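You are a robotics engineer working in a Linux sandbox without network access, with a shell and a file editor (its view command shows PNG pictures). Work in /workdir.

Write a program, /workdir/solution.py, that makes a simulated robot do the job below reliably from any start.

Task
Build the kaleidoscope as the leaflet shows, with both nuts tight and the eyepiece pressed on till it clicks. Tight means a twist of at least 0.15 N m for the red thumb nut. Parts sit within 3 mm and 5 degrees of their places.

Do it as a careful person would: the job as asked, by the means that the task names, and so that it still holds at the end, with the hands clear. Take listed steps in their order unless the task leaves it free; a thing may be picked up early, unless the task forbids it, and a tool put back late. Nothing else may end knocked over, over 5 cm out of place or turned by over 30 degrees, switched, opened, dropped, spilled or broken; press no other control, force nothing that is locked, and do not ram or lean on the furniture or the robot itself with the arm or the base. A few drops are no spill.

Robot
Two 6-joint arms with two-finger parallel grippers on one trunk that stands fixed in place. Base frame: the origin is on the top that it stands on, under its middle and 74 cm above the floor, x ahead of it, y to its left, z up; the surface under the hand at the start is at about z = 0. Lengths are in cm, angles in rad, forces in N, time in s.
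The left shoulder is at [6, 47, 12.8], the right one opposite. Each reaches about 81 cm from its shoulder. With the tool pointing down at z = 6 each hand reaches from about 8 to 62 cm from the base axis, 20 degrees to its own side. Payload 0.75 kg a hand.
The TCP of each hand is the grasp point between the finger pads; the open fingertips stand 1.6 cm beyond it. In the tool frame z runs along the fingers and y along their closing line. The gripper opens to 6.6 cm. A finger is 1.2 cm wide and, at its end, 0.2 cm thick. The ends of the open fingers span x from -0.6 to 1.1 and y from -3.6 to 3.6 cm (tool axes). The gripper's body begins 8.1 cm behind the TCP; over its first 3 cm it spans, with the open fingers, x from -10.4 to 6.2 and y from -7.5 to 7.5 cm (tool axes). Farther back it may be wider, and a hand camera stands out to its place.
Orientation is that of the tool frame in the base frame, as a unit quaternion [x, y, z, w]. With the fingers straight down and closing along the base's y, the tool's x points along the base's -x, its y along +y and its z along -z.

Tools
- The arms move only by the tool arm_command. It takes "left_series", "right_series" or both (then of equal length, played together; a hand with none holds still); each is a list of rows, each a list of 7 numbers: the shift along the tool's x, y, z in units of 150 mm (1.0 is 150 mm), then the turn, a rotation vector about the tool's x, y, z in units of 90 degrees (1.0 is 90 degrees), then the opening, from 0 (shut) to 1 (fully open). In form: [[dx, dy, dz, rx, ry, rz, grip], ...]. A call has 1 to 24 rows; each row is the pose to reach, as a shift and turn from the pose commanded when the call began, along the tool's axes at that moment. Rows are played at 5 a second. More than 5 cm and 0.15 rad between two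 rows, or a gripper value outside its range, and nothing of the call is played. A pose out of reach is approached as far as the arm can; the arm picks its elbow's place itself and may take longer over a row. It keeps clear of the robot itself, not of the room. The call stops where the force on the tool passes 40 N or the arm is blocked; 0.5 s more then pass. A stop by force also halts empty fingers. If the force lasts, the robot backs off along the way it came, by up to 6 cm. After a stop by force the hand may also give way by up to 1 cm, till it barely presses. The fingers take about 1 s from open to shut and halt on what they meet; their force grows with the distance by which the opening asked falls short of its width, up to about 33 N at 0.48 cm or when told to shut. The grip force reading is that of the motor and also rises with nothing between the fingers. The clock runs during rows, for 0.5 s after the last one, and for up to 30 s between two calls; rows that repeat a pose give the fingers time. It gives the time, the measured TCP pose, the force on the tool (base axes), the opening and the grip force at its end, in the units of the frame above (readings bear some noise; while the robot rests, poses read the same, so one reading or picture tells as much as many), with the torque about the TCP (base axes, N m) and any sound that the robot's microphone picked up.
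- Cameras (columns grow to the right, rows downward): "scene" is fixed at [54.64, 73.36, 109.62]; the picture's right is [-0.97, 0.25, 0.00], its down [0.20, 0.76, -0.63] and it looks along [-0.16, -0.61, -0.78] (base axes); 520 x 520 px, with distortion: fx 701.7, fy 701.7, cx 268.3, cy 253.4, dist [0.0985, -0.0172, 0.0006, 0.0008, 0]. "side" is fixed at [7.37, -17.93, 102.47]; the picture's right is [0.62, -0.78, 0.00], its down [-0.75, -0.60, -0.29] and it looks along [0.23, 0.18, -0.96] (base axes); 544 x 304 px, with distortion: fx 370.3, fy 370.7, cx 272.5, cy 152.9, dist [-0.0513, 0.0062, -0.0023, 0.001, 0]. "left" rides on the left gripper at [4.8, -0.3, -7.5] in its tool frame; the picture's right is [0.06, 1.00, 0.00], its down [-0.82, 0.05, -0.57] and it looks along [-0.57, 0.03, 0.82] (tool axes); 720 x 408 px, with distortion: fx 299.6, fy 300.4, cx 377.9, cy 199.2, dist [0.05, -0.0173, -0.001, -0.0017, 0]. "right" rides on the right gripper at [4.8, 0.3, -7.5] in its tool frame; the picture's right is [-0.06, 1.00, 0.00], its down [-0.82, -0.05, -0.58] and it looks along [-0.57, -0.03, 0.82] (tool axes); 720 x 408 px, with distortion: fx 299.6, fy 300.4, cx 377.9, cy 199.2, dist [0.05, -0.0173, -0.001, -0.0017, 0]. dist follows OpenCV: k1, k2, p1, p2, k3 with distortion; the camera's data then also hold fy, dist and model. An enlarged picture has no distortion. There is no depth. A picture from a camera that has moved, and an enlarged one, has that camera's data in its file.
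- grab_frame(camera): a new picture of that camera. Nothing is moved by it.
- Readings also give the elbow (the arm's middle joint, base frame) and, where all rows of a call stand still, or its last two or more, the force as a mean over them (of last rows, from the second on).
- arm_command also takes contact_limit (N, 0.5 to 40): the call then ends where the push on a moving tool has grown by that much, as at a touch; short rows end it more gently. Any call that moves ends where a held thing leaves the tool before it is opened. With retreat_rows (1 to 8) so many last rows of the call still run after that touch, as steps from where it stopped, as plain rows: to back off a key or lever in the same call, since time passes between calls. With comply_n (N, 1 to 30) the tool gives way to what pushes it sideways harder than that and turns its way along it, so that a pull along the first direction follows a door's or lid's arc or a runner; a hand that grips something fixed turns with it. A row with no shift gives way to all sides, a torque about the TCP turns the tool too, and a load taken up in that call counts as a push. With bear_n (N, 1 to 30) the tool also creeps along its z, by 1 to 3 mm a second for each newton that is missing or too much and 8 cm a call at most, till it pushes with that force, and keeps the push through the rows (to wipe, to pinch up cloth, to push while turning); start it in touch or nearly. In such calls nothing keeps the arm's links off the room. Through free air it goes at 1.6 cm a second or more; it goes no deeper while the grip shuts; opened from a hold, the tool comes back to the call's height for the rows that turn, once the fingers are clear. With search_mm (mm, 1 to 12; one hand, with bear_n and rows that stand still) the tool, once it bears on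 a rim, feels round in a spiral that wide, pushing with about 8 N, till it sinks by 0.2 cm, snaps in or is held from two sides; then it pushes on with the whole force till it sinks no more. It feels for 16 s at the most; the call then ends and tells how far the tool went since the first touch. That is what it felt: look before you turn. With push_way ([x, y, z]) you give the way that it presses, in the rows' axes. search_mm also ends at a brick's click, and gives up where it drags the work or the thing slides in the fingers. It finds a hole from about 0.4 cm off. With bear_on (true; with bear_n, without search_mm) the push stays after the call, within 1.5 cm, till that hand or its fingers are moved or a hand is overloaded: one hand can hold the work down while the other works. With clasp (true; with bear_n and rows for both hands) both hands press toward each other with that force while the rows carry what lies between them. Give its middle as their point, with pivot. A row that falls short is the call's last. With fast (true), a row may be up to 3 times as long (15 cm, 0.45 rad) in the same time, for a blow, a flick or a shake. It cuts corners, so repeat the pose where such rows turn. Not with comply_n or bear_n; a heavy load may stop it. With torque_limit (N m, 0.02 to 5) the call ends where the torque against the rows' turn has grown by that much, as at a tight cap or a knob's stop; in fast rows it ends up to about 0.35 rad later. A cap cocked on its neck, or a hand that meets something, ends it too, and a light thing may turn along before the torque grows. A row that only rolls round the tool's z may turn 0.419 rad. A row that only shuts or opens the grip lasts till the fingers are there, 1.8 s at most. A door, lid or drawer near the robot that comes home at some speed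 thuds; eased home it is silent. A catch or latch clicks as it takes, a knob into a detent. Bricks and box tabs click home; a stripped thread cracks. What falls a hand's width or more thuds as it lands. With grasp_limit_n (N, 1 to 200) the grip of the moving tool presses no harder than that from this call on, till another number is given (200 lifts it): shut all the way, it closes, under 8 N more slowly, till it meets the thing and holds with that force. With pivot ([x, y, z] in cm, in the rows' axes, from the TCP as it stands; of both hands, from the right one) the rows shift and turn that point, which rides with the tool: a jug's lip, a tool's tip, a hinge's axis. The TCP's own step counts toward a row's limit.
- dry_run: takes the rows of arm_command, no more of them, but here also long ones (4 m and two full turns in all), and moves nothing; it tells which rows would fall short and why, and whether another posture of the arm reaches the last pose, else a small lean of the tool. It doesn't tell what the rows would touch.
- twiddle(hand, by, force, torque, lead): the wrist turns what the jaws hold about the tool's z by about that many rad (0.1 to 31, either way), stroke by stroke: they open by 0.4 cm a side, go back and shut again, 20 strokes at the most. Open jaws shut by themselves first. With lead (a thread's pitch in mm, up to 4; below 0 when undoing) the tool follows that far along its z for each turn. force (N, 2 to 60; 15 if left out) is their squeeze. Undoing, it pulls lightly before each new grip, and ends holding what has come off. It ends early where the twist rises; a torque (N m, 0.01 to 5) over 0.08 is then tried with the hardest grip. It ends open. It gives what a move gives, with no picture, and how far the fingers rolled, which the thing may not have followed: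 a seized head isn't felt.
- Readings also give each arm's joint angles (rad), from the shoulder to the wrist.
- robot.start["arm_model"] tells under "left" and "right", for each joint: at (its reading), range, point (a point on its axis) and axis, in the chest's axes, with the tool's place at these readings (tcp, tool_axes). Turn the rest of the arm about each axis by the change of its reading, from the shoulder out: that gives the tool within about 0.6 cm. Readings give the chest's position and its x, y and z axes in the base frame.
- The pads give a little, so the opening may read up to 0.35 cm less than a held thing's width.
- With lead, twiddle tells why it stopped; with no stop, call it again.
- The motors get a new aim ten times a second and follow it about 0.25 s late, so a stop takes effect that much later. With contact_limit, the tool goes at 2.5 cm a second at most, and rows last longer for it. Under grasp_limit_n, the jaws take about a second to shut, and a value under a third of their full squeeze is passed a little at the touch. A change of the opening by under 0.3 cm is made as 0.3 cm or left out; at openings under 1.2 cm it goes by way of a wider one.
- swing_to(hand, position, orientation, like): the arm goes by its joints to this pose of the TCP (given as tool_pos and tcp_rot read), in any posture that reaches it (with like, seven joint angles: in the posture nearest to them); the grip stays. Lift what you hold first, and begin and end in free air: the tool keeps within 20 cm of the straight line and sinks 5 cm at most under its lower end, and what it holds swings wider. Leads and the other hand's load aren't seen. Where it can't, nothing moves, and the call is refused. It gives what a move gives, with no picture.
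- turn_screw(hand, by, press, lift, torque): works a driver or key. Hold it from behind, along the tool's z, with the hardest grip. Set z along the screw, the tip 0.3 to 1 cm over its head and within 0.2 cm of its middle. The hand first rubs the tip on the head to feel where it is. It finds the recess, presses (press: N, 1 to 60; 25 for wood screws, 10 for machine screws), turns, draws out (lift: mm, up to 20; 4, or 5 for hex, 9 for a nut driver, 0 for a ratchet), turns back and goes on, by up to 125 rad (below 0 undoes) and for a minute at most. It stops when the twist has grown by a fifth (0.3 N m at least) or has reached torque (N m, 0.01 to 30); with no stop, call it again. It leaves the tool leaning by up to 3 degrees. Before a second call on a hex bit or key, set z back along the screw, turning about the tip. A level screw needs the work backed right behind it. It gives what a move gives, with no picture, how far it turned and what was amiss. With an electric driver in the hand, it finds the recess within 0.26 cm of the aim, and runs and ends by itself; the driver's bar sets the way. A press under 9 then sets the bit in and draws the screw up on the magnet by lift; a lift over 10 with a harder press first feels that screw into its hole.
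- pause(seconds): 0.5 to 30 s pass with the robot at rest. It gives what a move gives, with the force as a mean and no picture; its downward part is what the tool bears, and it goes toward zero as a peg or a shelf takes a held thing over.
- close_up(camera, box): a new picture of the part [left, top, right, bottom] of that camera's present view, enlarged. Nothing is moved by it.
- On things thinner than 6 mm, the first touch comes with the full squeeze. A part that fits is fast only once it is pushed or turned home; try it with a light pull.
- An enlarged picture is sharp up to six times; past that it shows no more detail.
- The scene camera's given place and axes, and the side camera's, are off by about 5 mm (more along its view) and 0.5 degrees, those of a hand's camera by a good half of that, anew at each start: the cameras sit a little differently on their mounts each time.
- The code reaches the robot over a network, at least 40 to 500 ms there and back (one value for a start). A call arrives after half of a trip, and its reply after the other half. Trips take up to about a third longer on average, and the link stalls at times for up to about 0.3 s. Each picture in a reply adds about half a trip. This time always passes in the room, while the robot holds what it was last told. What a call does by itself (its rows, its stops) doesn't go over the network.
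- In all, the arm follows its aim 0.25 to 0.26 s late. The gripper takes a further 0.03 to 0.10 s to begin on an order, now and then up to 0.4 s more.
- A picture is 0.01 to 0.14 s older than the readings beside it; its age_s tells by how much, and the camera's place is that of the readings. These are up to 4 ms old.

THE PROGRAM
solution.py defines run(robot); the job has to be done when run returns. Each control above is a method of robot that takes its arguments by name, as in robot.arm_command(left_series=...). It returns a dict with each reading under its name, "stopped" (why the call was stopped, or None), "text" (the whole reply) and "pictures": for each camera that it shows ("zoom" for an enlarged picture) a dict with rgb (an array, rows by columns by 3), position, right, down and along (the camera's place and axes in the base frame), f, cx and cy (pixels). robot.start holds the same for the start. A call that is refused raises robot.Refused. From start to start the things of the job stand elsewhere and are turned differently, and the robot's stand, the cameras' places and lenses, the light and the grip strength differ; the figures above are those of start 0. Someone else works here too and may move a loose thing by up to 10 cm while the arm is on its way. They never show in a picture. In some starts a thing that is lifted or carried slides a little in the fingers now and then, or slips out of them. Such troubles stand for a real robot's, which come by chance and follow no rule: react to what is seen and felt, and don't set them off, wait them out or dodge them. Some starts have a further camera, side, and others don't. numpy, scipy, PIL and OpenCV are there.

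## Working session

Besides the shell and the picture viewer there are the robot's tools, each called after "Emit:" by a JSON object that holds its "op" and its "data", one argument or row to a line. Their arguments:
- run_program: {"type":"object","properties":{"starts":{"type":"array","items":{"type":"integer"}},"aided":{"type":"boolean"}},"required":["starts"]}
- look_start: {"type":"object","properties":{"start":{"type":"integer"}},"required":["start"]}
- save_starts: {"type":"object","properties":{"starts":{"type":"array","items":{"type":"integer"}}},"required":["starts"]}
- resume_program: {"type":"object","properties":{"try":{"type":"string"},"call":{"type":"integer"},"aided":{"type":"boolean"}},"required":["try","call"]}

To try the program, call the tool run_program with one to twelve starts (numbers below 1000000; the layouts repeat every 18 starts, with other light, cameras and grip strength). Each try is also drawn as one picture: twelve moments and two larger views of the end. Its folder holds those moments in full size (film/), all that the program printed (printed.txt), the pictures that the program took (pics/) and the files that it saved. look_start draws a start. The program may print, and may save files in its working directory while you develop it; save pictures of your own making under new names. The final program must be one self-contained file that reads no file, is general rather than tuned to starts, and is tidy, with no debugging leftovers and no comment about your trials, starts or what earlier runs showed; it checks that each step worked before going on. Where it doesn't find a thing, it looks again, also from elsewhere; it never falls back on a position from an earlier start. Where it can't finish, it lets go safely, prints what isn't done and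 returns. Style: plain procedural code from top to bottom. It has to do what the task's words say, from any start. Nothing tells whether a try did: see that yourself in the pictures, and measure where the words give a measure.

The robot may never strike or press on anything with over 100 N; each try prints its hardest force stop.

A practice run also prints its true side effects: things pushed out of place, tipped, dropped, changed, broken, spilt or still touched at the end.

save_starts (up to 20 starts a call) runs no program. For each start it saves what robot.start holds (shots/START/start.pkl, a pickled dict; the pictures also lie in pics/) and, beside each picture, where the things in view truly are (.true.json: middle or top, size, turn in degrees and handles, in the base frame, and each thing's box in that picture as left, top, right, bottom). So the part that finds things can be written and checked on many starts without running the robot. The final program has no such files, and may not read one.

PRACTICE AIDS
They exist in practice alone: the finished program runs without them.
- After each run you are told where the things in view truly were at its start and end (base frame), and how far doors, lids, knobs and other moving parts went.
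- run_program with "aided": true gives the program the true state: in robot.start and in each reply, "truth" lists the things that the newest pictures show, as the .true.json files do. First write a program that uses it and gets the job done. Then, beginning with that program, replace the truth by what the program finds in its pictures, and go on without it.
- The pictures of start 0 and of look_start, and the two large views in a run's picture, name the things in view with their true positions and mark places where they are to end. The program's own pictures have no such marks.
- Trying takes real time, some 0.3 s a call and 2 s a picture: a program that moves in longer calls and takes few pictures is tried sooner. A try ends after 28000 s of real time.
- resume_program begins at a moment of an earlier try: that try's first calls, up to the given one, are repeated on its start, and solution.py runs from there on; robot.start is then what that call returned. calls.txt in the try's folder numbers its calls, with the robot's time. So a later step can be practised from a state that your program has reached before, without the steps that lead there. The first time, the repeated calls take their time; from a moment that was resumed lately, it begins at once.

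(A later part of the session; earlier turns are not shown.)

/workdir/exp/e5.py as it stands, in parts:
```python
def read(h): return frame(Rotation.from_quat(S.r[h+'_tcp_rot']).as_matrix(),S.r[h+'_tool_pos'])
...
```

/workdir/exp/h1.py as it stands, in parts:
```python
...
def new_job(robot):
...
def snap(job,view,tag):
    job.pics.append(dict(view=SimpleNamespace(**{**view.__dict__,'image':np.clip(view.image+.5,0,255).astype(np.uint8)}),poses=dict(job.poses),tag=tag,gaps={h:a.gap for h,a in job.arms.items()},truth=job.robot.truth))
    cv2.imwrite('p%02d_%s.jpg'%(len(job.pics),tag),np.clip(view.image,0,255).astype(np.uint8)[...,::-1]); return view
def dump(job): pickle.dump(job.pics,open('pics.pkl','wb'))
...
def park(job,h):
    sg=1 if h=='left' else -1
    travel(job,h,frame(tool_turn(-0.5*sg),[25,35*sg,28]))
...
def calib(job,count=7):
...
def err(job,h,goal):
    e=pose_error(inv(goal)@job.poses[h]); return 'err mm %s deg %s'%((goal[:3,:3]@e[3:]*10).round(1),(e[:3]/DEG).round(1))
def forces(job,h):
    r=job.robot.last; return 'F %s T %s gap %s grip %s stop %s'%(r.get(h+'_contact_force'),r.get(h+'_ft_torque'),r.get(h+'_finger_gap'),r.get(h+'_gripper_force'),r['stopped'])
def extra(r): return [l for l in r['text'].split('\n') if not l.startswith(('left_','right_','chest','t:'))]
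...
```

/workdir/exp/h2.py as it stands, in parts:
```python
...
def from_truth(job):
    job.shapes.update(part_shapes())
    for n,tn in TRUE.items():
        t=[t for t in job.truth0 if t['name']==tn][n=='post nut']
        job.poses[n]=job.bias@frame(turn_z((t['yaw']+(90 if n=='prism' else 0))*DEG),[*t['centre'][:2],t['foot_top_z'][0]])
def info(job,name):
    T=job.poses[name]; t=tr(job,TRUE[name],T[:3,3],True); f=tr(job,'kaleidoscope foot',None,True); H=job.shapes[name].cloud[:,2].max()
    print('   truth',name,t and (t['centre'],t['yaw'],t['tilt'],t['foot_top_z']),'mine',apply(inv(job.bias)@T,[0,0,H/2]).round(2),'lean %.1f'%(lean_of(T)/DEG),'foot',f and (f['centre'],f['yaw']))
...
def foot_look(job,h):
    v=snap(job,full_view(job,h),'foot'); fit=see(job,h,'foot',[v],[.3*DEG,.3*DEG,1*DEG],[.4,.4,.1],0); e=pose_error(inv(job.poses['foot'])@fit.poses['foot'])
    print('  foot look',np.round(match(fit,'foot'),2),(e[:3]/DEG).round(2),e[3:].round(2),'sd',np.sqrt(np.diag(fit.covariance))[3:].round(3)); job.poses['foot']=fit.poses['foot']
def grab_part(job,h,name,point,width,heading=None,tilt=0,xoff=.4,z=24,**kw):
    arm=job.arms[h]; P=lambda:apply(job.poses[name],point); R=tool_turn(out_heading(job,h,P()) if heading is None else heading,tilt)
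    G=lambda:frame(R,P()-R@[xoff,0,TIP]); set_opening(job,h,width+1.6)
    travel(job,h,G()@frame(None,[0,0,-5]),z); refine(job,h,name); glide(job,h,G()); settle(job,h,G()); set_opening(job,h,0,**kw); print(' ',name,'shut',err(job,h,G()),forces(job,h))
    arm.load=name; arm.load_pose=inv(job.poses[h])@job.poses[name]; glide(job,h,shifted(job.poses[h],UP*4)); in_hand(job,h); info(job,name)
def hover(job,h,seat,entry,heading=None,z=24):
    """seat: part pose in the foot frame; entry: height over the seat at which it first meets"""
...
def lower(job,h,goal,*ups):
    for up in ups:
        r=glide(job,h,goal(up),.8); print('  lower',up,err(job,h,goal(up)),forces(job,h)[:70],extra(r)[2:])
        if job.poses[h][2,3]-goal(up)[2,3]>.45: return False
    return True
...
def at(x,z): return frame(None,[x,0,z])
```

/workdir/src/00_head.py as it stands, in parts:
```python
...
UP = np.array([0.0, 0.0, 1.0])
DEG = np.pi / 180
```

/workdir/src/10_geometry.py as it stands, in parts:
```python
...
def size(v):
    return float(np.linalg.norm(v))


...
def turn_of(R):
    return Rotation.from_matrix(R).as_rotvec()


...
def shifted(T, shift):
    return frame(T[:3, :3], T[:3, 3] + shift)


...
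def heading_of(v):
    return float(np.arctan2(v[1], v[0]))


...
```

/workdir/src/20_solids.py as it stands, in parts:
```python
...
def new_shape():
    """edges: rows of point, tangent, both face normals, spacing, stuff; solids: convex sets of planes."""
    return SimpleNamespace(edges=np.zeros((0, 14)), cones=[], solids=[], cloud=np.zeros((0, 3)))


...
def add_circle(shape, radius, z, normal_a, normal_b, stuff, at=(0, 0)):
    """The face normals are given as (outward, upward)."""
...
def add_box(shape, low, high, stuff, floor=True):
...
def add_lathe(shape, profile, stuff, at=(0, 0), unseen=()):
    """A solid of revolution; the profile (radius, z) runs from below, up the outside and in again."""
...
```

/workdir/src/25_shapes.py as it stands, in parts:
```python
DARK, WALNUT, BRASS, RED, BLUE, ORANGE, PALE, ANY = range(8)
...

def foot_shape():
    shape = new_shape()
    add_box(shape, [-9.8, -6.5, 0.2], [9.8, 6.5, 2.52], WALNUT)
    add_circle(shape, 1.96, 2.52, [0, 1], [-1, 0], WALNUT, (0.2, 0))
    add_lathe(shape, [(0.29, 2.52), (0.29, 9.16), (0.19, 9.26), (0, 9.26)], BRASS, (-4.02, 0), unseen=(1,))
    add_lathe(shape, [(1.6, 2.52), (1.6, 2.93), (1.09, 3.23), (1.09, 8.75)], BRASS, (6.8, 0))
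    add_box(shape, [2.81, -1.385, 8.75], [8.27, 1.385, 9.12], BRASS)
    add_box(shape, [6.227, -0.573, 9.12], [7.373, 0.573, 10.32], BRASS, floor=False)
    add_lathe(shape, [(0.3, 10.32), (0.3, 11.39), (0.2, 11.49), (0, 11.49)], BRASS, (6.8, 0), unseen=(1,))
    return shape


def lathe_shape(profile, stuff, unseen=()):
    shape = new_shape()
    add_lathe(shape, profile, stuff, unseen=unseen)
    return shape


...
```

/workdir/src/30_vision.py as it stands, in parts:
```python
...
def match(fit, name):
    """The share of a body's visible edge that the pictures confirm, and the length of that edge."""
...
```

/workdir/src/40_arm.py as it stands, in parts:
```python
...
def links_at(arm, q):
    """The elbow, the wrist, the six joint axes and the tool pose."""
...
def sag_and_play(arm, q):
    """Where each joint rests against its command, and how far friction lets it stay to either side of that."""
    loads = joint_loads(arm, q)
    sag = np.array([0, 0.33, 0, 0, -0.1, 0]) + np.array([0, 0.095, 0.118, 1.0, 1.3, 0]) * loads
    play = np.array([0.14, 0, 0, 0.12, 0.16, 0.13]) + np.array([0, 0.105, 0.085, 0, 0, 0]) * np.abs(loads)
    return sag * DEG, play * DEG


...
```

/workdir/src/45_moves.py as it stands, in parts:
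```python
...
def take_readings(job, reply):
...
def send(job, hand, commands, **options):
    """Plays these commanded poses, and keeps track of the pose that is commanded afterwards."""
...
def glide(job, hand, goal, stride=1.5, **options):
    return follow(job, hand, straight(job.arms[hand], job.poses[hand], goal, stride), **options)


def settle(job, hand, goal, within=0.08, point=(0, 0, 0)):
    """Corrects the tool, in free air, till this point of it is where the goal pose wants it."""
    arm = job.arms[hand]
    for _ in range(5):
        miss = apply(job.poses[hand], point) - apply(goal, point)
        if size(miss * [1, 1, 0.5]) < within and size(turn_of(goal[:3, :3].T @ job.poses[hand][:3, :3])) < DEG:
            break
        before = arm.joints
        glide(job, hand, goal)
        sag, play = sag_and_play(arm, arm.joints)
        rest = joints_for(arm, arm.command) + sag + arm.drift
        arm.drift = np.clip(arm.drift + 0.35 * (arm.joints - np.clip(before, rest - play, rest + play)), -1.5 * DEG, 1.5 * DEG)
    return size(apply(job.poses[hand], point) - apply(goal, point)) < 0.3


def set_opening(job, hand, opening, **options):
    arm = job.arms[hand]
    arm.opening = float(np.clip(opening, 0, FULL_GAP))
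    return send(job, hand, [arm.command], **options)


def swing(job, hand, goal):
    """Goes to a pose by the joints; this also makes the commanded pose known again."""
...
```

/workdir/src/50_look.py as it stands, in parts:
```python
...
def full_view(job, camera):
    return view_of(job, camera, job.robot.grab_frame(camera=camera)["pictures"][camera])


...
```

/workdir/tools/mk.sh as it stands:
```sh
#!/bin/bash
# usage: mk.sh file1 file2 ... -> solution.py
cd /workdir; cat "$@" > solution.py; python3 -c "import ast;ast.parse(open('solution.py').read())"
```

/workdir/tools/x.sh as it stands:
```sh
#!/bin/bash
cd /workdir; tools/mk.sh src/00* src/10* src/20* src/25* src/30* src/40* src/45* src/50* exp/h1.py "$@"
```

```bash
cd /workdir
python3 - <<'E'
s=open('src/25_shapes.py').read()
a=s.index('def foot_shape'); b=s.index('def lathe_shape')
s=s[:a]+'''def foot_shape():
    shape = new_shape()
    add_box(shape, [-9.8, -6.5, 0.28], [9.8, 6.5, 2.6], WALNUT)
    add_circle(shape, 1.96, 2.6, [0, 1], [-1, 0], WALNUT, (0.2, 0))
    add_lathe(shape, [(0.29, 2.6), (0.29, 9.24), (0.19, 9.34), (0, 9.34)], BRASS, (-4.02, 0), unseen=(1,))
    add_lathe(shape, [(1.6, 2.6), (1.6, 3.01), (1.09, 3.31), (1.09, 8.83)], BRASS, (6.8, 0))
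    add_box(shape, [2.81, -1.385, 8.83], [8.27, 1.385, 9.2], BRASS)
    add_box(shape, [6.227, -0.573, 9.2], [7.373, 0.573, 10.4], BRASS, floor=False)
    add_lathe(shape, [(0.3, 10.4), (0.3, 11.47), (0.2, 11.57), (0, 11.57)], BRASS, (6.8, 0), unseen=(1,))
    return shape


'''+s[b:]
open('src/25_shapes.py','w').write(s)
s=open('src/45_moves.py').read()
s=s.replace('''        before = arm.joints
        glide(job, hand, goal)
''','''        before = arm.joints
        if size(miss) > 0.9 or glide(job, hand, goal)["stopped"]:
            return False
''')
open('src/45_moves.py','w').write(s)
s=open('exp/h2.py').read()
s=s.replace("; job.poses['foot']=fit.poses['foot']\n","\n    if match(fit,'foot')[1]>14: job.poses['foot']=fit.poses['foot']\n")
s+='''
def variant():
    for k in range(99):
        try: os.mkdir('/tmp/var/%d'%k); print('VARIANT',k); return k
        except FileExistsError: pass
def search(job,h,force=8,mm=4):
    arm=job.arms[h]; p=job.poses[h].copy(); way=arm.command[:3,:3].T@-UP; c=arm.command; t=job.robot.last.get('t')
    r=send(job,h,[arm.command],bear_n=force,search_mm=mm,push_way=way.tolist())
    print('  search',force,mm,'moved',(job.poses[h][:3,3]-p[:3,3]).round(2),(turn_of(job.poses[h][:3,:3]@p[:3,:3].T)/DEG).round(1),'dt %.1f'%(r['t']-(t or 0)),forces(job,h)[:70],extra(r)); guess(job,h); return r
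def guess(job,h):
    arm=job.arms[h]; arm.command=links_at(arm,arm.joints-sag_and_play(arm,arm.joints)[0])[3]; arm.drift=np.zeros(6)
def leave(job,h,up=7,more=1.):
    arm=job.arms[h]; name=arm.load; arm.load=None; p=job.poses[h].copy(); set_opening(job,h,arm.gap+more); print('  opened',err(job,h,p)); g=shifted(job.poses[h],UP*up); glide(job,h,g); print('  retreat',err(job,h,g))
    swing(job,h,g); print('  resync',err(job,h,g))
    if name: info(job,name); snap(job,full_view(job,h),name+'_end')
def twist(job,h,**kw):
    r=take_readings(job,job.robot.twiddle(hand=h,**kw)); guess(job,h); print('  twiddle',kw,r['t'],job.poses[h][:3,3].round(2),round(heading_of(-job.poses[h][:3,0]),2),forces(job,h)[:75],extra(r)); return r
def screw(job,h,name,lead,force):
    arm=job.arms[h]
    for k in range(5):
        r=twist(job,h,by=10,lead=lead,force=force,torque=0.25); info(job,name); snap(job,full_view(job,h),'tw')
        if r['stopped'] and ('twist' in r['stopped'] or 'nothing' in r['stopped'] or 'torque' in r['stopped']): break
    leave(job,h,7,.3)
'''
open('exp/h2.py','w').write(s)
E
cat > exp/e11.py <<'E'
def run(robot):
    v=variant(); job=new_job(robot); calib(job,5); from_truth(job); fh=heading_of(job.poses['foot'][:3,0])
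    def put(h,seat,entry,heading,off=0,force=8,z=24):
        g=hover(job,h,shifted(seat,[0,off,0]),entry,heading,z); lower(job,h,g,entry-.35); search(job,h,force); print('  seat',err(job,h,shifted(g(0),job.poses['foot'][:3,1]*-off))); info(job,job.arms[h].load); return g
    try:
      if v%2==0:
        off=[0,.25][v//2%2]; h='left'
        grab_part(job,h,'spacer',[0,0,.7],1.8); put(h,at(-4.02,2.6),6.74,-1.0,off); leave(job,h)
        grab_part(job,h,'blue wheel',[0,0,.8],2); put(h,at(-4.02,4.4),4.94,-1.0,off); leave(job,h); park(job,h)
        h='right'
        grab_part(job,h,'orange wheel',[0,0,.8],2); put(h,at(-4.02,6.4),2.94,1.0,off*.6); leave(job,h); park(job,h)
        h='left'
        grab_part(job,h,'axle nut',[0,0,.65],2.4,xoff=0.0); g=hover(job,h,at(-4.02,8.4),.94,-1.0); lower(job,h,g,.7,.4); info(job,'axle nut')
        if off: search(job,h,5,3); info(job,'axle nut')
        screw(job,h,'axle nut',1.0,20)
      else:
        h='right'
        grab_part(job,h,'arm',[.4,0,.3],5.0,heading=fh+np.pi); g=hover(job,h,at(3.2,9.2),1.2,None); lower(job,h,g,.7,.2,-.3); info(job,'arm'); leave(job,h,7,1.4); park(job,h)
        h='left'
        grab_part(job,h,'post nut',[0,0,.65],2.4,xoff=0.0); g=hover(job,h,at(6.8,10.6),.97,-1.0); lower(job,h,g,.7,.4); info(job,'post nut')
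        screw(job,h,'post nut',[1.0,2.0][v//2%2],30); park(job,h)
        h='right'; tl=[0.4,0.7][v//2%2]
        grab_part(job,h,'tube',[0,0,8.8],3.6,tilt=tl,z=26); put(h,at(.2,7.4),3.2,1.1,z=27); leave(job,h,6); park(job,h)
        h='left'
        grab_part(job,h,'prism',[0,0,10.6],2.9,tilt=.7,heading=-.9,z=26); glide(job,h,shifted(job.poses[h],UP*10)); put(h,at(.2,7.7),10.5,-1.1,z=33,force=5); leave(job,h,5)
        grab_part(job,h,'eyepiece',[0,0,.9],4.3,tilt=tl*.5,z=28); g=hover(job,h,at(.2,17.4),2.2,-1.1,28); lower(job,h,g,1.5,1.,.5,0); info(job,'eyepiece'); search(job,h,25,3); info(job,'eyepiece'); leave(job,h,5)
    finally: dump(job)
E
rm -rf /tmp/var; mkdir -m 777 /tmp/var; tools/x.sh exp/h2.py exp/e11.py
```

```text
(no output)
```

Emit:
{"op": "run_program", "data": {
  "starts": [11,29,47,65],
  "aided": true
}}

```text
start 11: the program ran to its end; ended at 589 s after 176 calls; force stops 0; side effects: none; picture: runs/015_start11/film.png
truly, at the start (base frame, cm): kaleidoscope foot middle [29.9, 0.5, 6.8], turned -88.0 degrees; round mirror middle [17.1, 11.9, 2.0], turned 17.0 degrees; black spacer middle [27.9, 29.1, 1.9], turned 65.0 degrees; blue glass wheel middle [29.2, 18.1, 2.0], turned 85.0 degrees; orange glass wheel middle [21.2, -25.2, 2.0], turned -61.0 degrees; wooden arm middle [41.3, -12.2, 1.7], turned -88.0 degrees; brass tube middle [45.8, -28.7, 6.4], turned -15.0 degrees; mirror prism middle [41.2, 8.8, 6.9], turned -88.0 degrees; red thumb nut middle [17.2, 1.3, 1.9], turned -165.0 degrees; red thumb nut middle [16.8, 17.5, 1.9], turned 168.0 degrees; black eyepiece middle [43.0, 30.1, 2.2], turned -22.0 degrees; kaleidoscope board middle [41.4, 0.8, 1.6], turned -88.0 degrees; kaleidoscope leaflet middle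 [56.1, 1.2, 14.3], turned -88.0 degrees; blue glass block middle [30.8, 37.7, 1.1], turned -100.0 degrees; white glass block middle [39.8, 38.3, 1.1], turned -105.0 degrees; blue glass block middle [22.5, 37.8, 1.1], turned 75.0 degrees
truly, at the end (base frame, cm): kaleidoscope foot middle [29.9, 0.5, 6.8], turned -88.0 degrees; round mirror middle [17.1, 11.9, 2.0], turned 17.0 degrees; black spacer middle [29.8, 4.6, 4.5], turned -80.0 degrees; blue glass wheel middle [29.1, 18.3, 2.0], turned 82.0 degrees; orange glass wheel middle [29.8, 4.5, 6.4], turned 92.0 degrees; wooden arm middle [41.3, -12.2, 1.7], turned -88.0 degrees; brass tube middle [45.8, -28.7, 6.4], turned -15.0 degrees; mirror prism middle [41.2, 8.8, 6.9], turned -88.0 degrees; red thumb nut middle [29.8, 4.5, 10.4], turned -110.0 degrees; red thumb nut middle [16.8, 17.5, 1.9], turned 168.0 degrees; black eyepiece middle [43.0, 30.1, 2.2], turned -22.0 degrees; kaleidoscope board middle [41.4, 0.8, 1.6], turned -88.0 degrees; kaleidoscope leaflet middle [56.1, 1.2, 14.3], turned -88.0 degrees; blue glass block middle [30.8, 37.7, 1.1], turned -100.0 degrees; blue glass block middle [22.5, 37.8, 1.1], turned 75.0 degrees; white glass block middle [39.8, 38.3, 1.1], turned -105.0 degrees
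err mm [ 1.3  0.9 -0.2] deg [-0.1  0.1 -0.1] 5 err mm [0.8 0.3 0.1] deg [-0.1 -0.1 -0.4] [ 0.03 -0.04  0.19  0.11 -0.14  0.05] F [1.0, 1.0, -0.2] T [0.09, 0.05, -0.01]
  lower 0.7 err mm [-0.  -0.6  0.3] deg [ 0.2 -0.2  0.1] F [1.2, -1.9, 2.3] T [0.14, -0.04, -0.01] gap 2.3 grip 32.9 stop None []
  lower 0.4 err mm [-0.  -0.2  2.1] deg [ 0.  -0.1  0.1] F [-0.9, 1.2, 8.8] T [-0.01, 0.2, -0.01] gap 2.28 grip 33.1 stop None []
   truth axle nut ([29.9, 4.3, 11.0], -144.0, 0, [10.1, 11.8]) mine [29.78  4.36 10.96] lean 0.2 foot ([30.0, 0.3, 6.8], -89.0)
  twiddle {'by': 10, 'lead': 1.0, 'force': 20, 'torque': 0.25} 300.5 [29.83  4.23 11.86] 2.69 F [1.0, -1.7, 0.8] T [-0.01, -0.05, 0.02] gap 5.62 grip 0.0 stop None ['fingers rolled: 6.877', 'strokes: 7']
   truth axle nut ([29.9, 4.4, 10.8], -175.0, 0, [10.0, 11.7]) mine [29.81  4.48 10.6 ] lean 0.5 foot ([30.0, 0.4, 6.8], -89.0)
  twiddle {'by': 10, 'lead': 1.0, 'force': 20, 'torque': 0.25} 363.4 [29.86  4.31 11.37] -2.16 F [-2.2, 3.7, -0.5] T [0.05, -0.01, 0.02] gap 3.64 grip 0.1 stop None ['fingers rolled: 10.001', 'strokes: 7']
   truth axle nut ([29.9, 4.4, 10.7], -22.0, 0, [9.8, 11.6]) mine [29.83  4.64 10.11] lean 0.5 foot ([30.0, 0.4, 6.8], -88.0)
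  twiddle {'by': 10, 'lead': 1.0, 'force': 20, 'torque': 0.25} 441.0 [29.82  4.56 10.22] 2.8 F [0.7, -1.6, -1.3] T [-0.1, -0.09, 0.01] gap 6.6 grip 0.0 stop None ['fingers rolled: 10.001', 'strokes: 5']
   truth axle nut ([29.8, 4.5, 10.5], 128.0, 0, [9.6, 11.4]) mine [29.81  4.82  8.96] lean 0.5 foot ([29.9, 0.5, 6.8], -88.0)
  twiddle {'by': 10, 'lead': 1.0, 'force': 20, 'torque': 0.25} 528.0 [29.88  4.27  8.29] -2.14 F [-0.2, 0.5, 1.6] T [-0.04, -0.05, 0.02] gap 6.6 grip 0.1 stop None ['fingers rolled: 10.001', 'strokes: 5']
   truth axle nut ([29.8, 4.5, 10.4], -72.0, 0, [9.5, 11.3]) mine [29.85  4.61  7.03] lean 1.4 foot ([29.9, 0.5, 6.8], -88.0)
  twiddle {'by': 10, 'lead': 1.0, 'force': 20, 'torque': 0.25} 584.3 [29.67  4.19  8.19] -2.83 F [0.9, -1.2, 0.2] T [0.11, 0.04, 0.0] gap 6.56 grip 0.1 stop None ['fingers rolled: 10.001', 'strokes: 5']
   truth axle nut ([29.8, 4.5, 10.4], -110.0, 0, [9.5, 11.3]) mine [29.68  4.51  6.93] lean 1.5 foot ([29.9, 0.5, 6.8], -88.0)
  opened err mm [-0.5  0.9 -0.2] deg [-0.3  0.1 -0.1]
  retreat err mm [-0.2  0.9 -4.5] deg [ 0.5 -0.   0.3]
  resync err mm [-0.1  0.8 -3.7] deg [ 0.4  0.  -0. ]
   truth axle nut ([29.8, 4.5, 10.4], -110.0, 0, [9.5, 11.3]) mine [29.72  4.42  6.95] lean 1.6 foot ([29.9, 0.5, 6.8], -88.0)

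start 29: the program ran to its end; ended at 428 s after 223 calls; force stops 0; side effects: none; picture: runs/015_start29/film.png
truly, at the start (base frame, cm): kaleidoscope foot middle [29.9, 0.5, 6.8], turned -88.0 degrees; round mirror middle [17.1, 11.9, 2.0], turned 17.0 degrees; black spacer middle [27.9, 29.1, 1.9], turned 65.0 degrees; blue glass wheel middle [29.2, 18.1, 2.0], turned 85.0 degrees; orange glass wheel middle [21.2, -25.2, 2.0], turned -61.0 degrees; wooden arm middle [41.3, -12.2, 1.7], turned -88.0 degrees; brass tube middle [45.8, -28.7, 6.4], turned -15.0 degrees; mirror prism middle [41.2, 8.8, 6.9], turned -88.0 degrees; red thumb nut middle [17.2, 1.3, 1.9], turned -165.0 degrees; red thumb nut middle [16.8, 17.5, 1.9], turned 168.0 degrees; black eyepiece middle [43.0, 30.1, 2.2], turned -22.0 degrees; kaleidoscope board middle [41.4, 0.8, 1.6], turned -88.0 degrees; kaleidoscope leaflet middle [56.1, 1.2, 14.3], turned -88.0 degrees; blue glass block middle [30.8, 37.7, 1.1], turned -100.0 degrees; white glass block middle [39.8, 38.3, 1.1], turned -105.0 degrees; blue glass block middle [22.5, 37.8, 1.1], turned 75.0 degrees
truly, at the end (base frame, cm): 
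2] deg [-0.   0.2  0. ]
  retreat err mm [-0.   1.9  2.4] deg [-0.2 -0.2  0.1]
  resync err mm [0.1 1.9 2.8] deg [-0.1 -0.2 -0. ]
   truth prism ([41.2, 8.8, 6.9], -88.0, 0, [1.0, 12.8]) mine [30.02  0.68 16.83] lean 0.4 foot ([29.8, 0.0, 6.8], -87.0)
  eyepiece refine [ 0.41 25.44] [-0.09  0.21 -0.2 ]
  eyepiece shut err mm [0.2 0.1 0.2] deg [ 0.1 -0.   0.2] F [3.4, -1.5, 0.7] T [0.0, 0.18, 0.02] gap 4.17 grip 32.9 stop None
  eyepiece in hand [ 0.83 23.66] [-0.3 -0.4  0.2] [ 0.22  0.03 -0.39] sd [0.004 0.003 0.051 0.008 0.005 0.009]
   truth eyepiece ([43.0, 30.1, 2.2], -22.0, 0, [1.0, 3.3]) mine [42.65 30.45  6.01] lean 0.2 foot ([29.8, 0.0, 6.8], -87.0)
  eyepiece in hand [ 0.77 23.97] [ 0.2 -0.  -0.1] [-0.   -0.01  0.  ] sd [0.004 0.004 0.051 0.009 0.006 0.009]
  foot look [ 0.84 12.18] [ 0.01 -0.12  1.92] [ 0.31 -0.09  0.06] sd [0.067 0.027 0.066]
  hover err mm [ 1.5 -0.5 -1.6] deg [-0.  -0.  -0.2] 3 err mm [-0.1 -0.3  0.9] deg [-0.1 -0.2  0. ] [-0.02 -0.03 -0.02  0.02 -0.08  0.05] F [-0.4, 0.6, -0.2] T [0.06, 0.09, -0.02
  lower 1.5 err mm [ 0.4 -1.3 -2.1] deg [-0.2  0.1 -0. ] F [5.3, -10.2, 2.7] T [0.1, -0.01, 0.02] gap 4.17 grip 32.8 stop None []
  lower 1.0 err mm [-0.1 -0.9 -1.9] deg [-0.1  0.1 -0. ] F [4.9, -9.9, 2.9] T [0.14, -0.03, 0.0] gap 4.17 grip 33.1 stop None []
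  lower 0.5 err mm [ 0.1 -0.9 -2.1] deg [-0.1  0.1 -0.1] F [4.5, -10.0, 2.8] T [0.1, 0.03, -0.02] gap 4.17 grip 32.7 stop None []
  lower 0 err mm [-0.2 -0.8 -0.8] deg [ 0.1  0.3 -0.1] F [4.3, -9.2, 3.1] T [0.11, -0.01, 0.01] gap 4.17 grip 32.9 stop None []
   truth eyepiece ([43.0, 30.1, 2.2], -22.0, 0, [1.0, 3.3]) mine [29.92  0.21 19.49] lean 0.2 foot ([29.8, 0.0, 6.8], -87.0)
  search 25 3 moved [-0.28 -0.07 -5.06] [-4.  -0.9  0.7] dt 422.2 F [-0.7, 2.3, 5.5] T [0.02, 0.05, -0.03] gap 4.11 grip 30.7 stop stopp ["left joints allow a turn about the tool's z of: [2.967, -2.967]", 'the left tool went since the first touch: [-0.24, -0.18, -1.43]', 'stopped in row 1 (left hand): it sank and bears again, or is held from two sides; the commanded pose is now the measured one']
   truth eyepiece ([43.0, 30.1, 2.2], -22.0, 0, [1.0, 3.3]) mine [29.65  0.07 14.41] lean 4.0 foot ([29.8, 0.0, 6.8], -87.0)
  opened err mm [ 0.3 -0.4  0.2] deg [-0.1 -0.1 -0.1]
  retreat err mm [-0.   1.8 -3.2] deg [-0.2  0.7 -0.3]
  resync err mm [-0.1  0.8 -1.7] deg [-0.   0.5  0. ]
   truth eyepiece ([43.0, 30.1, 2.2], -22.0, 0, [1.0, 3.3]) mine [29.65  0.07 14.41] lean 4.0 foot ([29.8, 0.0, 6.8], -87.0)

start 47: the program ran to its end; ended at 488 s after 173 calls; force stops 0; side effects: none; picture: runs/015_start47/film.png
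truly, at the start (base frame, cm): kaleidoscope foot middle [29.9, 0.5, 6.8], turned -88.0 degrees; round mirror middle [17.1, 11.9, 2.0], turned 17.0 degrees; black spacer middle [27.9, 29.1, 1.9], turned 65.0 degrees; blue glass wheel middle [29.2, 18.1, 2.0], turned 85.0 degrees; orange glass wheel middle [21.2, -25.2, 2.0], turned -61.0 degrees; wooden arm middle [41.3, -12.2, 1.7], turned -88.0 degrees; brass tube middle [45.8, -28.7, 6.4], turned -15.0 degrees; mirror prism middle [41.2, 8.8, 6.9], turned -88.0 degrees; red thumb nut middle [17.2, 1.3, 1.9], turned -165.0 degrees; red thumb nut middle [16.8, 17.5, 1.9], turned 168.0 degrees; black eyepiece middle [43.0, 30.1, 2.2], turned -22.0 degrees; kaleidoscope board middle [41.4, 0.8, 1.6], turned -88.0 degrees; kaleidoscope leaflet middle [56.1, 1.2, 14.3], turned -88.0 degrees; blue glass block middle [30.8, 37.7, 1.1], turned -100.0 degrees; white glass block middle [39.8, 38.3, 1.1], turned -105.0 degrees; blue glass block middle [22.5, 37.8, 1.1], turned 75.0 degrees
truly, at the end (base frame, cm): kaleidoscope foot middle [29.8, 0.8, 6.8], turned -87.0 degrees; round mirror middle [17.1, 11.9, 2.0], turned 17.0 degrees; black spacer middle [29.6, 4.8, 4.5], turned 50.0 degrees; blue glass wheel middle [29.6, 4.8, 6.4], turned 81.0 degrees; orange glass wheel middle [29.7, 4.7, 8.4], turned -70.0 degrees; wooden arm middle [41.3, -12.2, 1.7], turned -88.0 degrees; brass tube middle [45.8, -28.7, 6.4], turned -15.0 degrees; mirror prism middle [41.2, 8.8, 6.9], turned -88.0 degrees; red thumb nut middle [29.6, 4.8, 10.4], turned -144.0 degrees; red thumb nut middle [16.8, 17.5, 1.9], turned 168.0 degrees; black eyepiece middle [43.0, 30.1, 2.2], turned -22.0 degrees; kaleidoscope board middle [41.4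, 0.8, 1.6], turned -88.0 degrees; kaleidoscope leaflet middle [56.1, 1.2, 14.3], turned -88.0 degrees; blue glass block middle [30.8, 37.7, 1.1], turned -100.0 degrees; blue glass block middle [22.5, 37.8, 1.1], turned 75.0 degrees; white glass block middle [39.8, 38.3, 1.1], turned -105.0 degrees
 [2.2, -4.7, 0.9] T [0.16, -0.04, 0.02]
  lower 0.7 err mm [ 0.3 -0.1 -0.1] deg [ 0.  -0.3  0.1] F [1.3, -2.1, 9.4] T [0.2, 0.09, 0.01] gap 2.3 grip 28.5 stop None []
  lower 0.4 err mm [ 0.3 -0.1  2.9] deg [-0.  -0.4  0.2] F [0.5, -0.2, 12.7] T [0.21, 0.11, 0.02] gap 2.3 grip 28.3 stop None []
   truth axle nut ([29.8, 4.4, 11.0], -146.0, 0, [10.1, 11.8]) mine [29.7   4.46 10.99] lean 0.5 foot ([29.9, 0.4, 6.8], -88.0)
  search 5 3 moved [ 0.01  0.14 -0.05] [-0.5  0.1 -0.5] dt 253.4 F [-2.8, -0.8, 5.4] T [-0.17, -0.03, -0.03] gap 2.3 grip 28.1 stop Non ["left joints allow a turn about the tool's z of: [2.967, -2.967]", 'the left tool went since the first touch: [-0.01, 0.14, -0.03]']
   truth axle nut ([29.8, 4.5, 11.0], -146.0, 0, [10.1, 11.8]) mine [29.71  4.59 10.94] lean 1.0 foot ([29.9, 0.5, 6.8], -88.0)
  twiddle {'by': 10, 'lead': 1.0, 'force': 20, 'torque': 0.25} 311.1 [29.67  4.44 12.19] -1.54 F [2.3, -4.9, 1.6] T [0.12, 0.05, 0.07] gap 5.63 grip 0.1 stop None ['fingers rolled: 10.001', 'strokes: 6']
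   truth axle nut ([29.8, 4.5, 10.8], 5.0, 0, [9.9, 11.7]) mine [29.73  4.64 10.95] lean 0.5 foot ([29.9, 0.5, 6.8], -88.0)
  twiddle {'by': 10, 'lead': 1.0, 'force': 20, 'torque': 0.25} 362.5 [29.67  4.43 11.52] 2.76 F [-1.5, 2.2, 0.1] T [-0.03, 0.02, 0.01] gap 3.71 grip 0.0 stop None ['fingers rolled: 10.001', 'strokes: 6']
   truth axle nut ([29.7, 4.6, 10.6], 152.0, 0, [9.7, 11.5]) mine [29.75  4.58 10.28] lean 0.4 foot ([29.9, 0.6, 6.8], -87.0)
  twiddle {'by': 10, 'lead': 1.0, 'force': 20, 'torque': 0.25} 426.9 [29.61  4.57 12.02] 2.55 F [-3.0, 4.7, -1.3] T [-0.13, 0.0, 0.03] gap 3.62 grip 0.0 stop None ['fingers rolled: 9.617', 'strokes: 7']
   truth axle nut ([29.7, 4.7, 10.5], -38.0, 0, [9.6, 11.4]) mine [29.68  4.74 10.78] lean 0.9 foot ([29.9, 0.7, 6.8], -87.0)
  twiddle {'by': 10, 'lead': 1.0, 'force': 20, 'torque': 0.25} 482.7 [29.5   4.58 11.99] 3.01 F [0.1, -0.3, -0.4] T [0.1, 0.06, 0.02] gap 3.66 grip 0.1 stop the twist at ['fingers rolled: 7.662', 'strokes: 6', 'stopped: the twist at the wrist rose to the torque asked for']
   truth axle nut ([29.6, 4.8, 10.4], -144.0, 0, [9.5, 11.2]) mine [29.59  4.76 10.75] lean 1.4 foot ([29.8, 0.8, 6.8], -87.0)
  opened err mm [ 0.3 -1.8 -0.4] deg [-0.2  0.2  0. ]
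  retreat err mm [-0.3  0.2 -5.6] deg [ 0.4 -0.4  0.3]
  resync err mm [-0.1  0.1 -4.5] deg [ 0.3 -0.3 -0.1]
   truth axle nut ([29.6, 4.8, 10.4], -144.0, 0, [9.5, 11.2]) mine [29.57  4.87 10.76] lean 1.4 foot ([29.8, 0.8, 6.8], -87.0)

start 65: the program ran to its end; ended at 334 s after 197 calls; force stops 0; side effects: none; picture: runs/015_start65/film.png
truly, at the start (base frame, cm): kaleidoscope foot middle [29.9, 0.5, 6.8], turned -89.0 degrees; round mirror middle [17.1, 11.9, 2.0], turned 17.0 degrees; black spacer middle [27.9, 29.1, 1.9], turned 65.0 degrees; blue glass wheel middle [29.2, 18.0, 2.0], turned 85.0 degrees; orange glass wheel middle [21.2, -25.2, 2.0], turned -61.0 degrees; wooden arm middle [41.3, -12.3, 1.7], turned -89.0 degrees; brass tube middle [45.8, -28.7, 6.4], turned -15.0 degrees; mirror prism middle [41.2, 8.8, 6.9], turned -89.0 degrees; red thumb nut middle [17.2, 1.3, 1.9], turned -165.0 degrees; red thumb nut middle [16.8, 17.5, 1.9], turned 168.0 degrees; black eyepiece middle [43.0, 30.1, 2.2], turned -22.0 degrees; kaleidoscope board middle [41.4, 0.8, 1.6], turned -89.0 degrees; kaleidoscope leaflet middle [56.1, 1.1, 14.3], turned -89.0 degrees; blue glass block middle [30.8, 37.7, 1.1], turned -100.0 degrees; white glass block middle [39.8, 38.3, 1.1], turned -105.0 degrees; blue glass block middle [22.5, 37.8, 1.1], turned 75.0 degrees
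truly, at the end (base frame, cm): kaleidoscope foot middle [29.5, 1.3, 6.8], turned -91.0 degrees; round mirror middle [16.9, 12.5, 2.0], turned 15.0 degrees; black spacer middle [27.9, 29.1, 1.9], turned 65.0 degrees; blue glass wheel middle [29.2, 18.0, 2.0], turned 85.0 degrees; orange glass wheel middle [21.2, -25.2, 2.0], turned -61.0 degrees; wooden arm middle [29.9, 0.9, 8.4], turned -96.0 degrees; brass tube middle [17.9, 9.2, 3.7], turned 119.0 degrees; mirror prism middle [33.1, 9.0, 4.6], turned -147.0 degrees; red thumb nut middle [17.2, 1.3, 1.9], turned -165.0 degrees; red thumb nut middle [29.7, 1.1, 3.8], turned 28.0 degrees; black eyepiece middle [30.0, 7.9, 4.8], turned -55.0 degrees; kaleidoscope board middle [41.4, 0.8, 1.6], turned -89.0 degrees; kaleidoscope leaflet middle [56.1, 1.1, 14.3], turned -89.0 degrees; blue glass block middle [30.8, 37.7, 1.1], turned -100.0 degrees; blue glass block middle [22.5, 37.8, 1.1], turned 75.0 degrees; white glass block middle [39.8, 38.3, 1.1], turned -105.0 degrees
ism ([30.1, 0.7, 17.1], -99.0, 0, [11.2, 23.0]) mine [29.95  0.85 17.06] lean 0.6 foot ([29.5, 1.3, 6.8], -91.0)
  opened err mm [0.8 0.5 0. ] deg [-0.2 -0.  -0.2]
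  retreat err mm [ 0.7  2.3 -3.4] deg [-0.4  0.2 -0.2]
  resync err mm [-0.7  0.6 -1.7] deg [ 0.1 -0.  -0.1]
   truth prism ([31.5, 3.3, 8.6], -126.0, 39, [2.8, 14.4]) mine [29.95  0.85 17.06] lean 0.6 foot ([29.5, 1.3, 6.8], -91.0)
  eyepiece refine [ 0.8  23.72] [0.23 0.05 0.19]
  eyepiece shut err mm [-0.  -0.4  0.3] deg [ 0.2 -0.1  0. ] F [-3.4, 1.0, 0.3] T [0.05, 0.0, -0.01] gap 4.21 grip 30.6 stop None
  eyepiece in hand [ 0.79 24.03] [ 0.2 -0.1 -0.1] [-0.01 -0.04  0.05] sd [0.003 0.003 0.049 0.009 0.005 0.009]
   truth eyepiece ([42.8, 30.2, 5.8], -21.0, 0, [4.6, 7.0]) mine [43.09 30.19  5.9 ] lean 0.3 foot ([29.5, 1.3, 6.8], -91.0)
  eyepiece in hand [ 0.8  24.06] [ 0.  0. -0.] [ 0. -0. -0.] sd [0.003 0.003 0.049 0.009 0.006 0.009]
  foot look [0.36 9.81] [ 0.   -0.02 -0.2 ] [0.21 0.02 0.03] sd [0.093 0.064 0.09 ]
  hover err mm [ 1.4 -2.8  0.3] deg [-0.1 -0.  -0.2] 3 err mm [ 0.2  0.4 -1. ] deg [-0.1  0.1 -0.2] [ 0.04  0.1  -0.01 -0.14  0.01  0.05] F [-0.7, 2.9, -2.7] T [0.06, 0.06, -0.05
  lower 1.5 err mm [ 1.  -0.6 -1.5] deg [-0.5 -0.  -0.1] F [4.0, -7.8, 1.6] T [0.08, 0.1, 0.01] gap 4.21 grip 30.6 stop None []
  lower 1.0 err mm [ 1.  -1.   0.5] deg [-0.3 -0.2 -0.1] F [3.6, -6.7, 2.2] T [0.12, -0.06, 0.05] gap 4.21 grip 31.1 stop None []
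  lower 0.5 err mm [ 0.8 -0.4  0.5] deg [-0.3 -0.1 -0. ] F [3.9, -8.4, 2.4] T [0.16, 0.04, 0.01] gap 4.21 grip 31.2 stop None []
  lower 0 err mm [ 1.  -0.9  1. ] deg [-0.3 -0.1 -0.1] F [3.8, -7.6, 1.3] T [0.07, 0.01, -0.01] gap 4.21 grip 30.7 stop None []
   truth eyepiece ([30.1, 0.1, 19.7], -60.0, 0, [18.5, 20.9]) mine [29.99  0.22 19.69] lean 0.4 foot ([29.5, 1.3, 6.8], -91.0)
  search 25 3 moved [ 0.81  0.73 -6.44] [-1.5 -1.1  2.1] dt 328.2 F [1.1, 2.5, 4.7] T [0.01, -0.01, 0.06] gap 4.17 grip 31.1 stop None ["left joints allow a turn about the tool's z of: [2.967, -2.967]", 'the left tool went since the first touch: [0.36, 0.36, -0.92]']
   truth eyepiece ([30.9, 0.9, 13.3], -57.0, 4, [11.9, 14.6]) mine [30.83  0.9  13.26] lean 2.2 foot ([29.5, 1.3, 6.8], -91.0)
  opened err mm [-7.3 -3.4 -1.3] deg [0.3 0.2 0.5]
  retreat err mm [ -8.2  -3.3 -13.2] deg [0.4 1.5 0.8]
  resync err mm [ -1.4  -0.8 -11.1] deg [0.1 1.2 0. ]
   truth eyepiece ([30.0, 7.9, 4.8], -55.0, 180, [3.6, 5.9]) mine [30.83  0.9  13.26] lean 2.2 foot ([29.5, 1.3, 6.8], -91.0)
```

```bash
cd /workdir; ls /tmp/var; head -1 runs/015*/printed.txt
```

```text
0
1
2
3
==> runs/015_start11/printed.txt <==
VARIANT 0

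==> runs/015_start29/printed.txt <==
VARIANT 1

==> runs/015_start47/printed.txt <==
VARIANT 2

==> runs/015_start65/printed.txt <==
VARIANT 3
```

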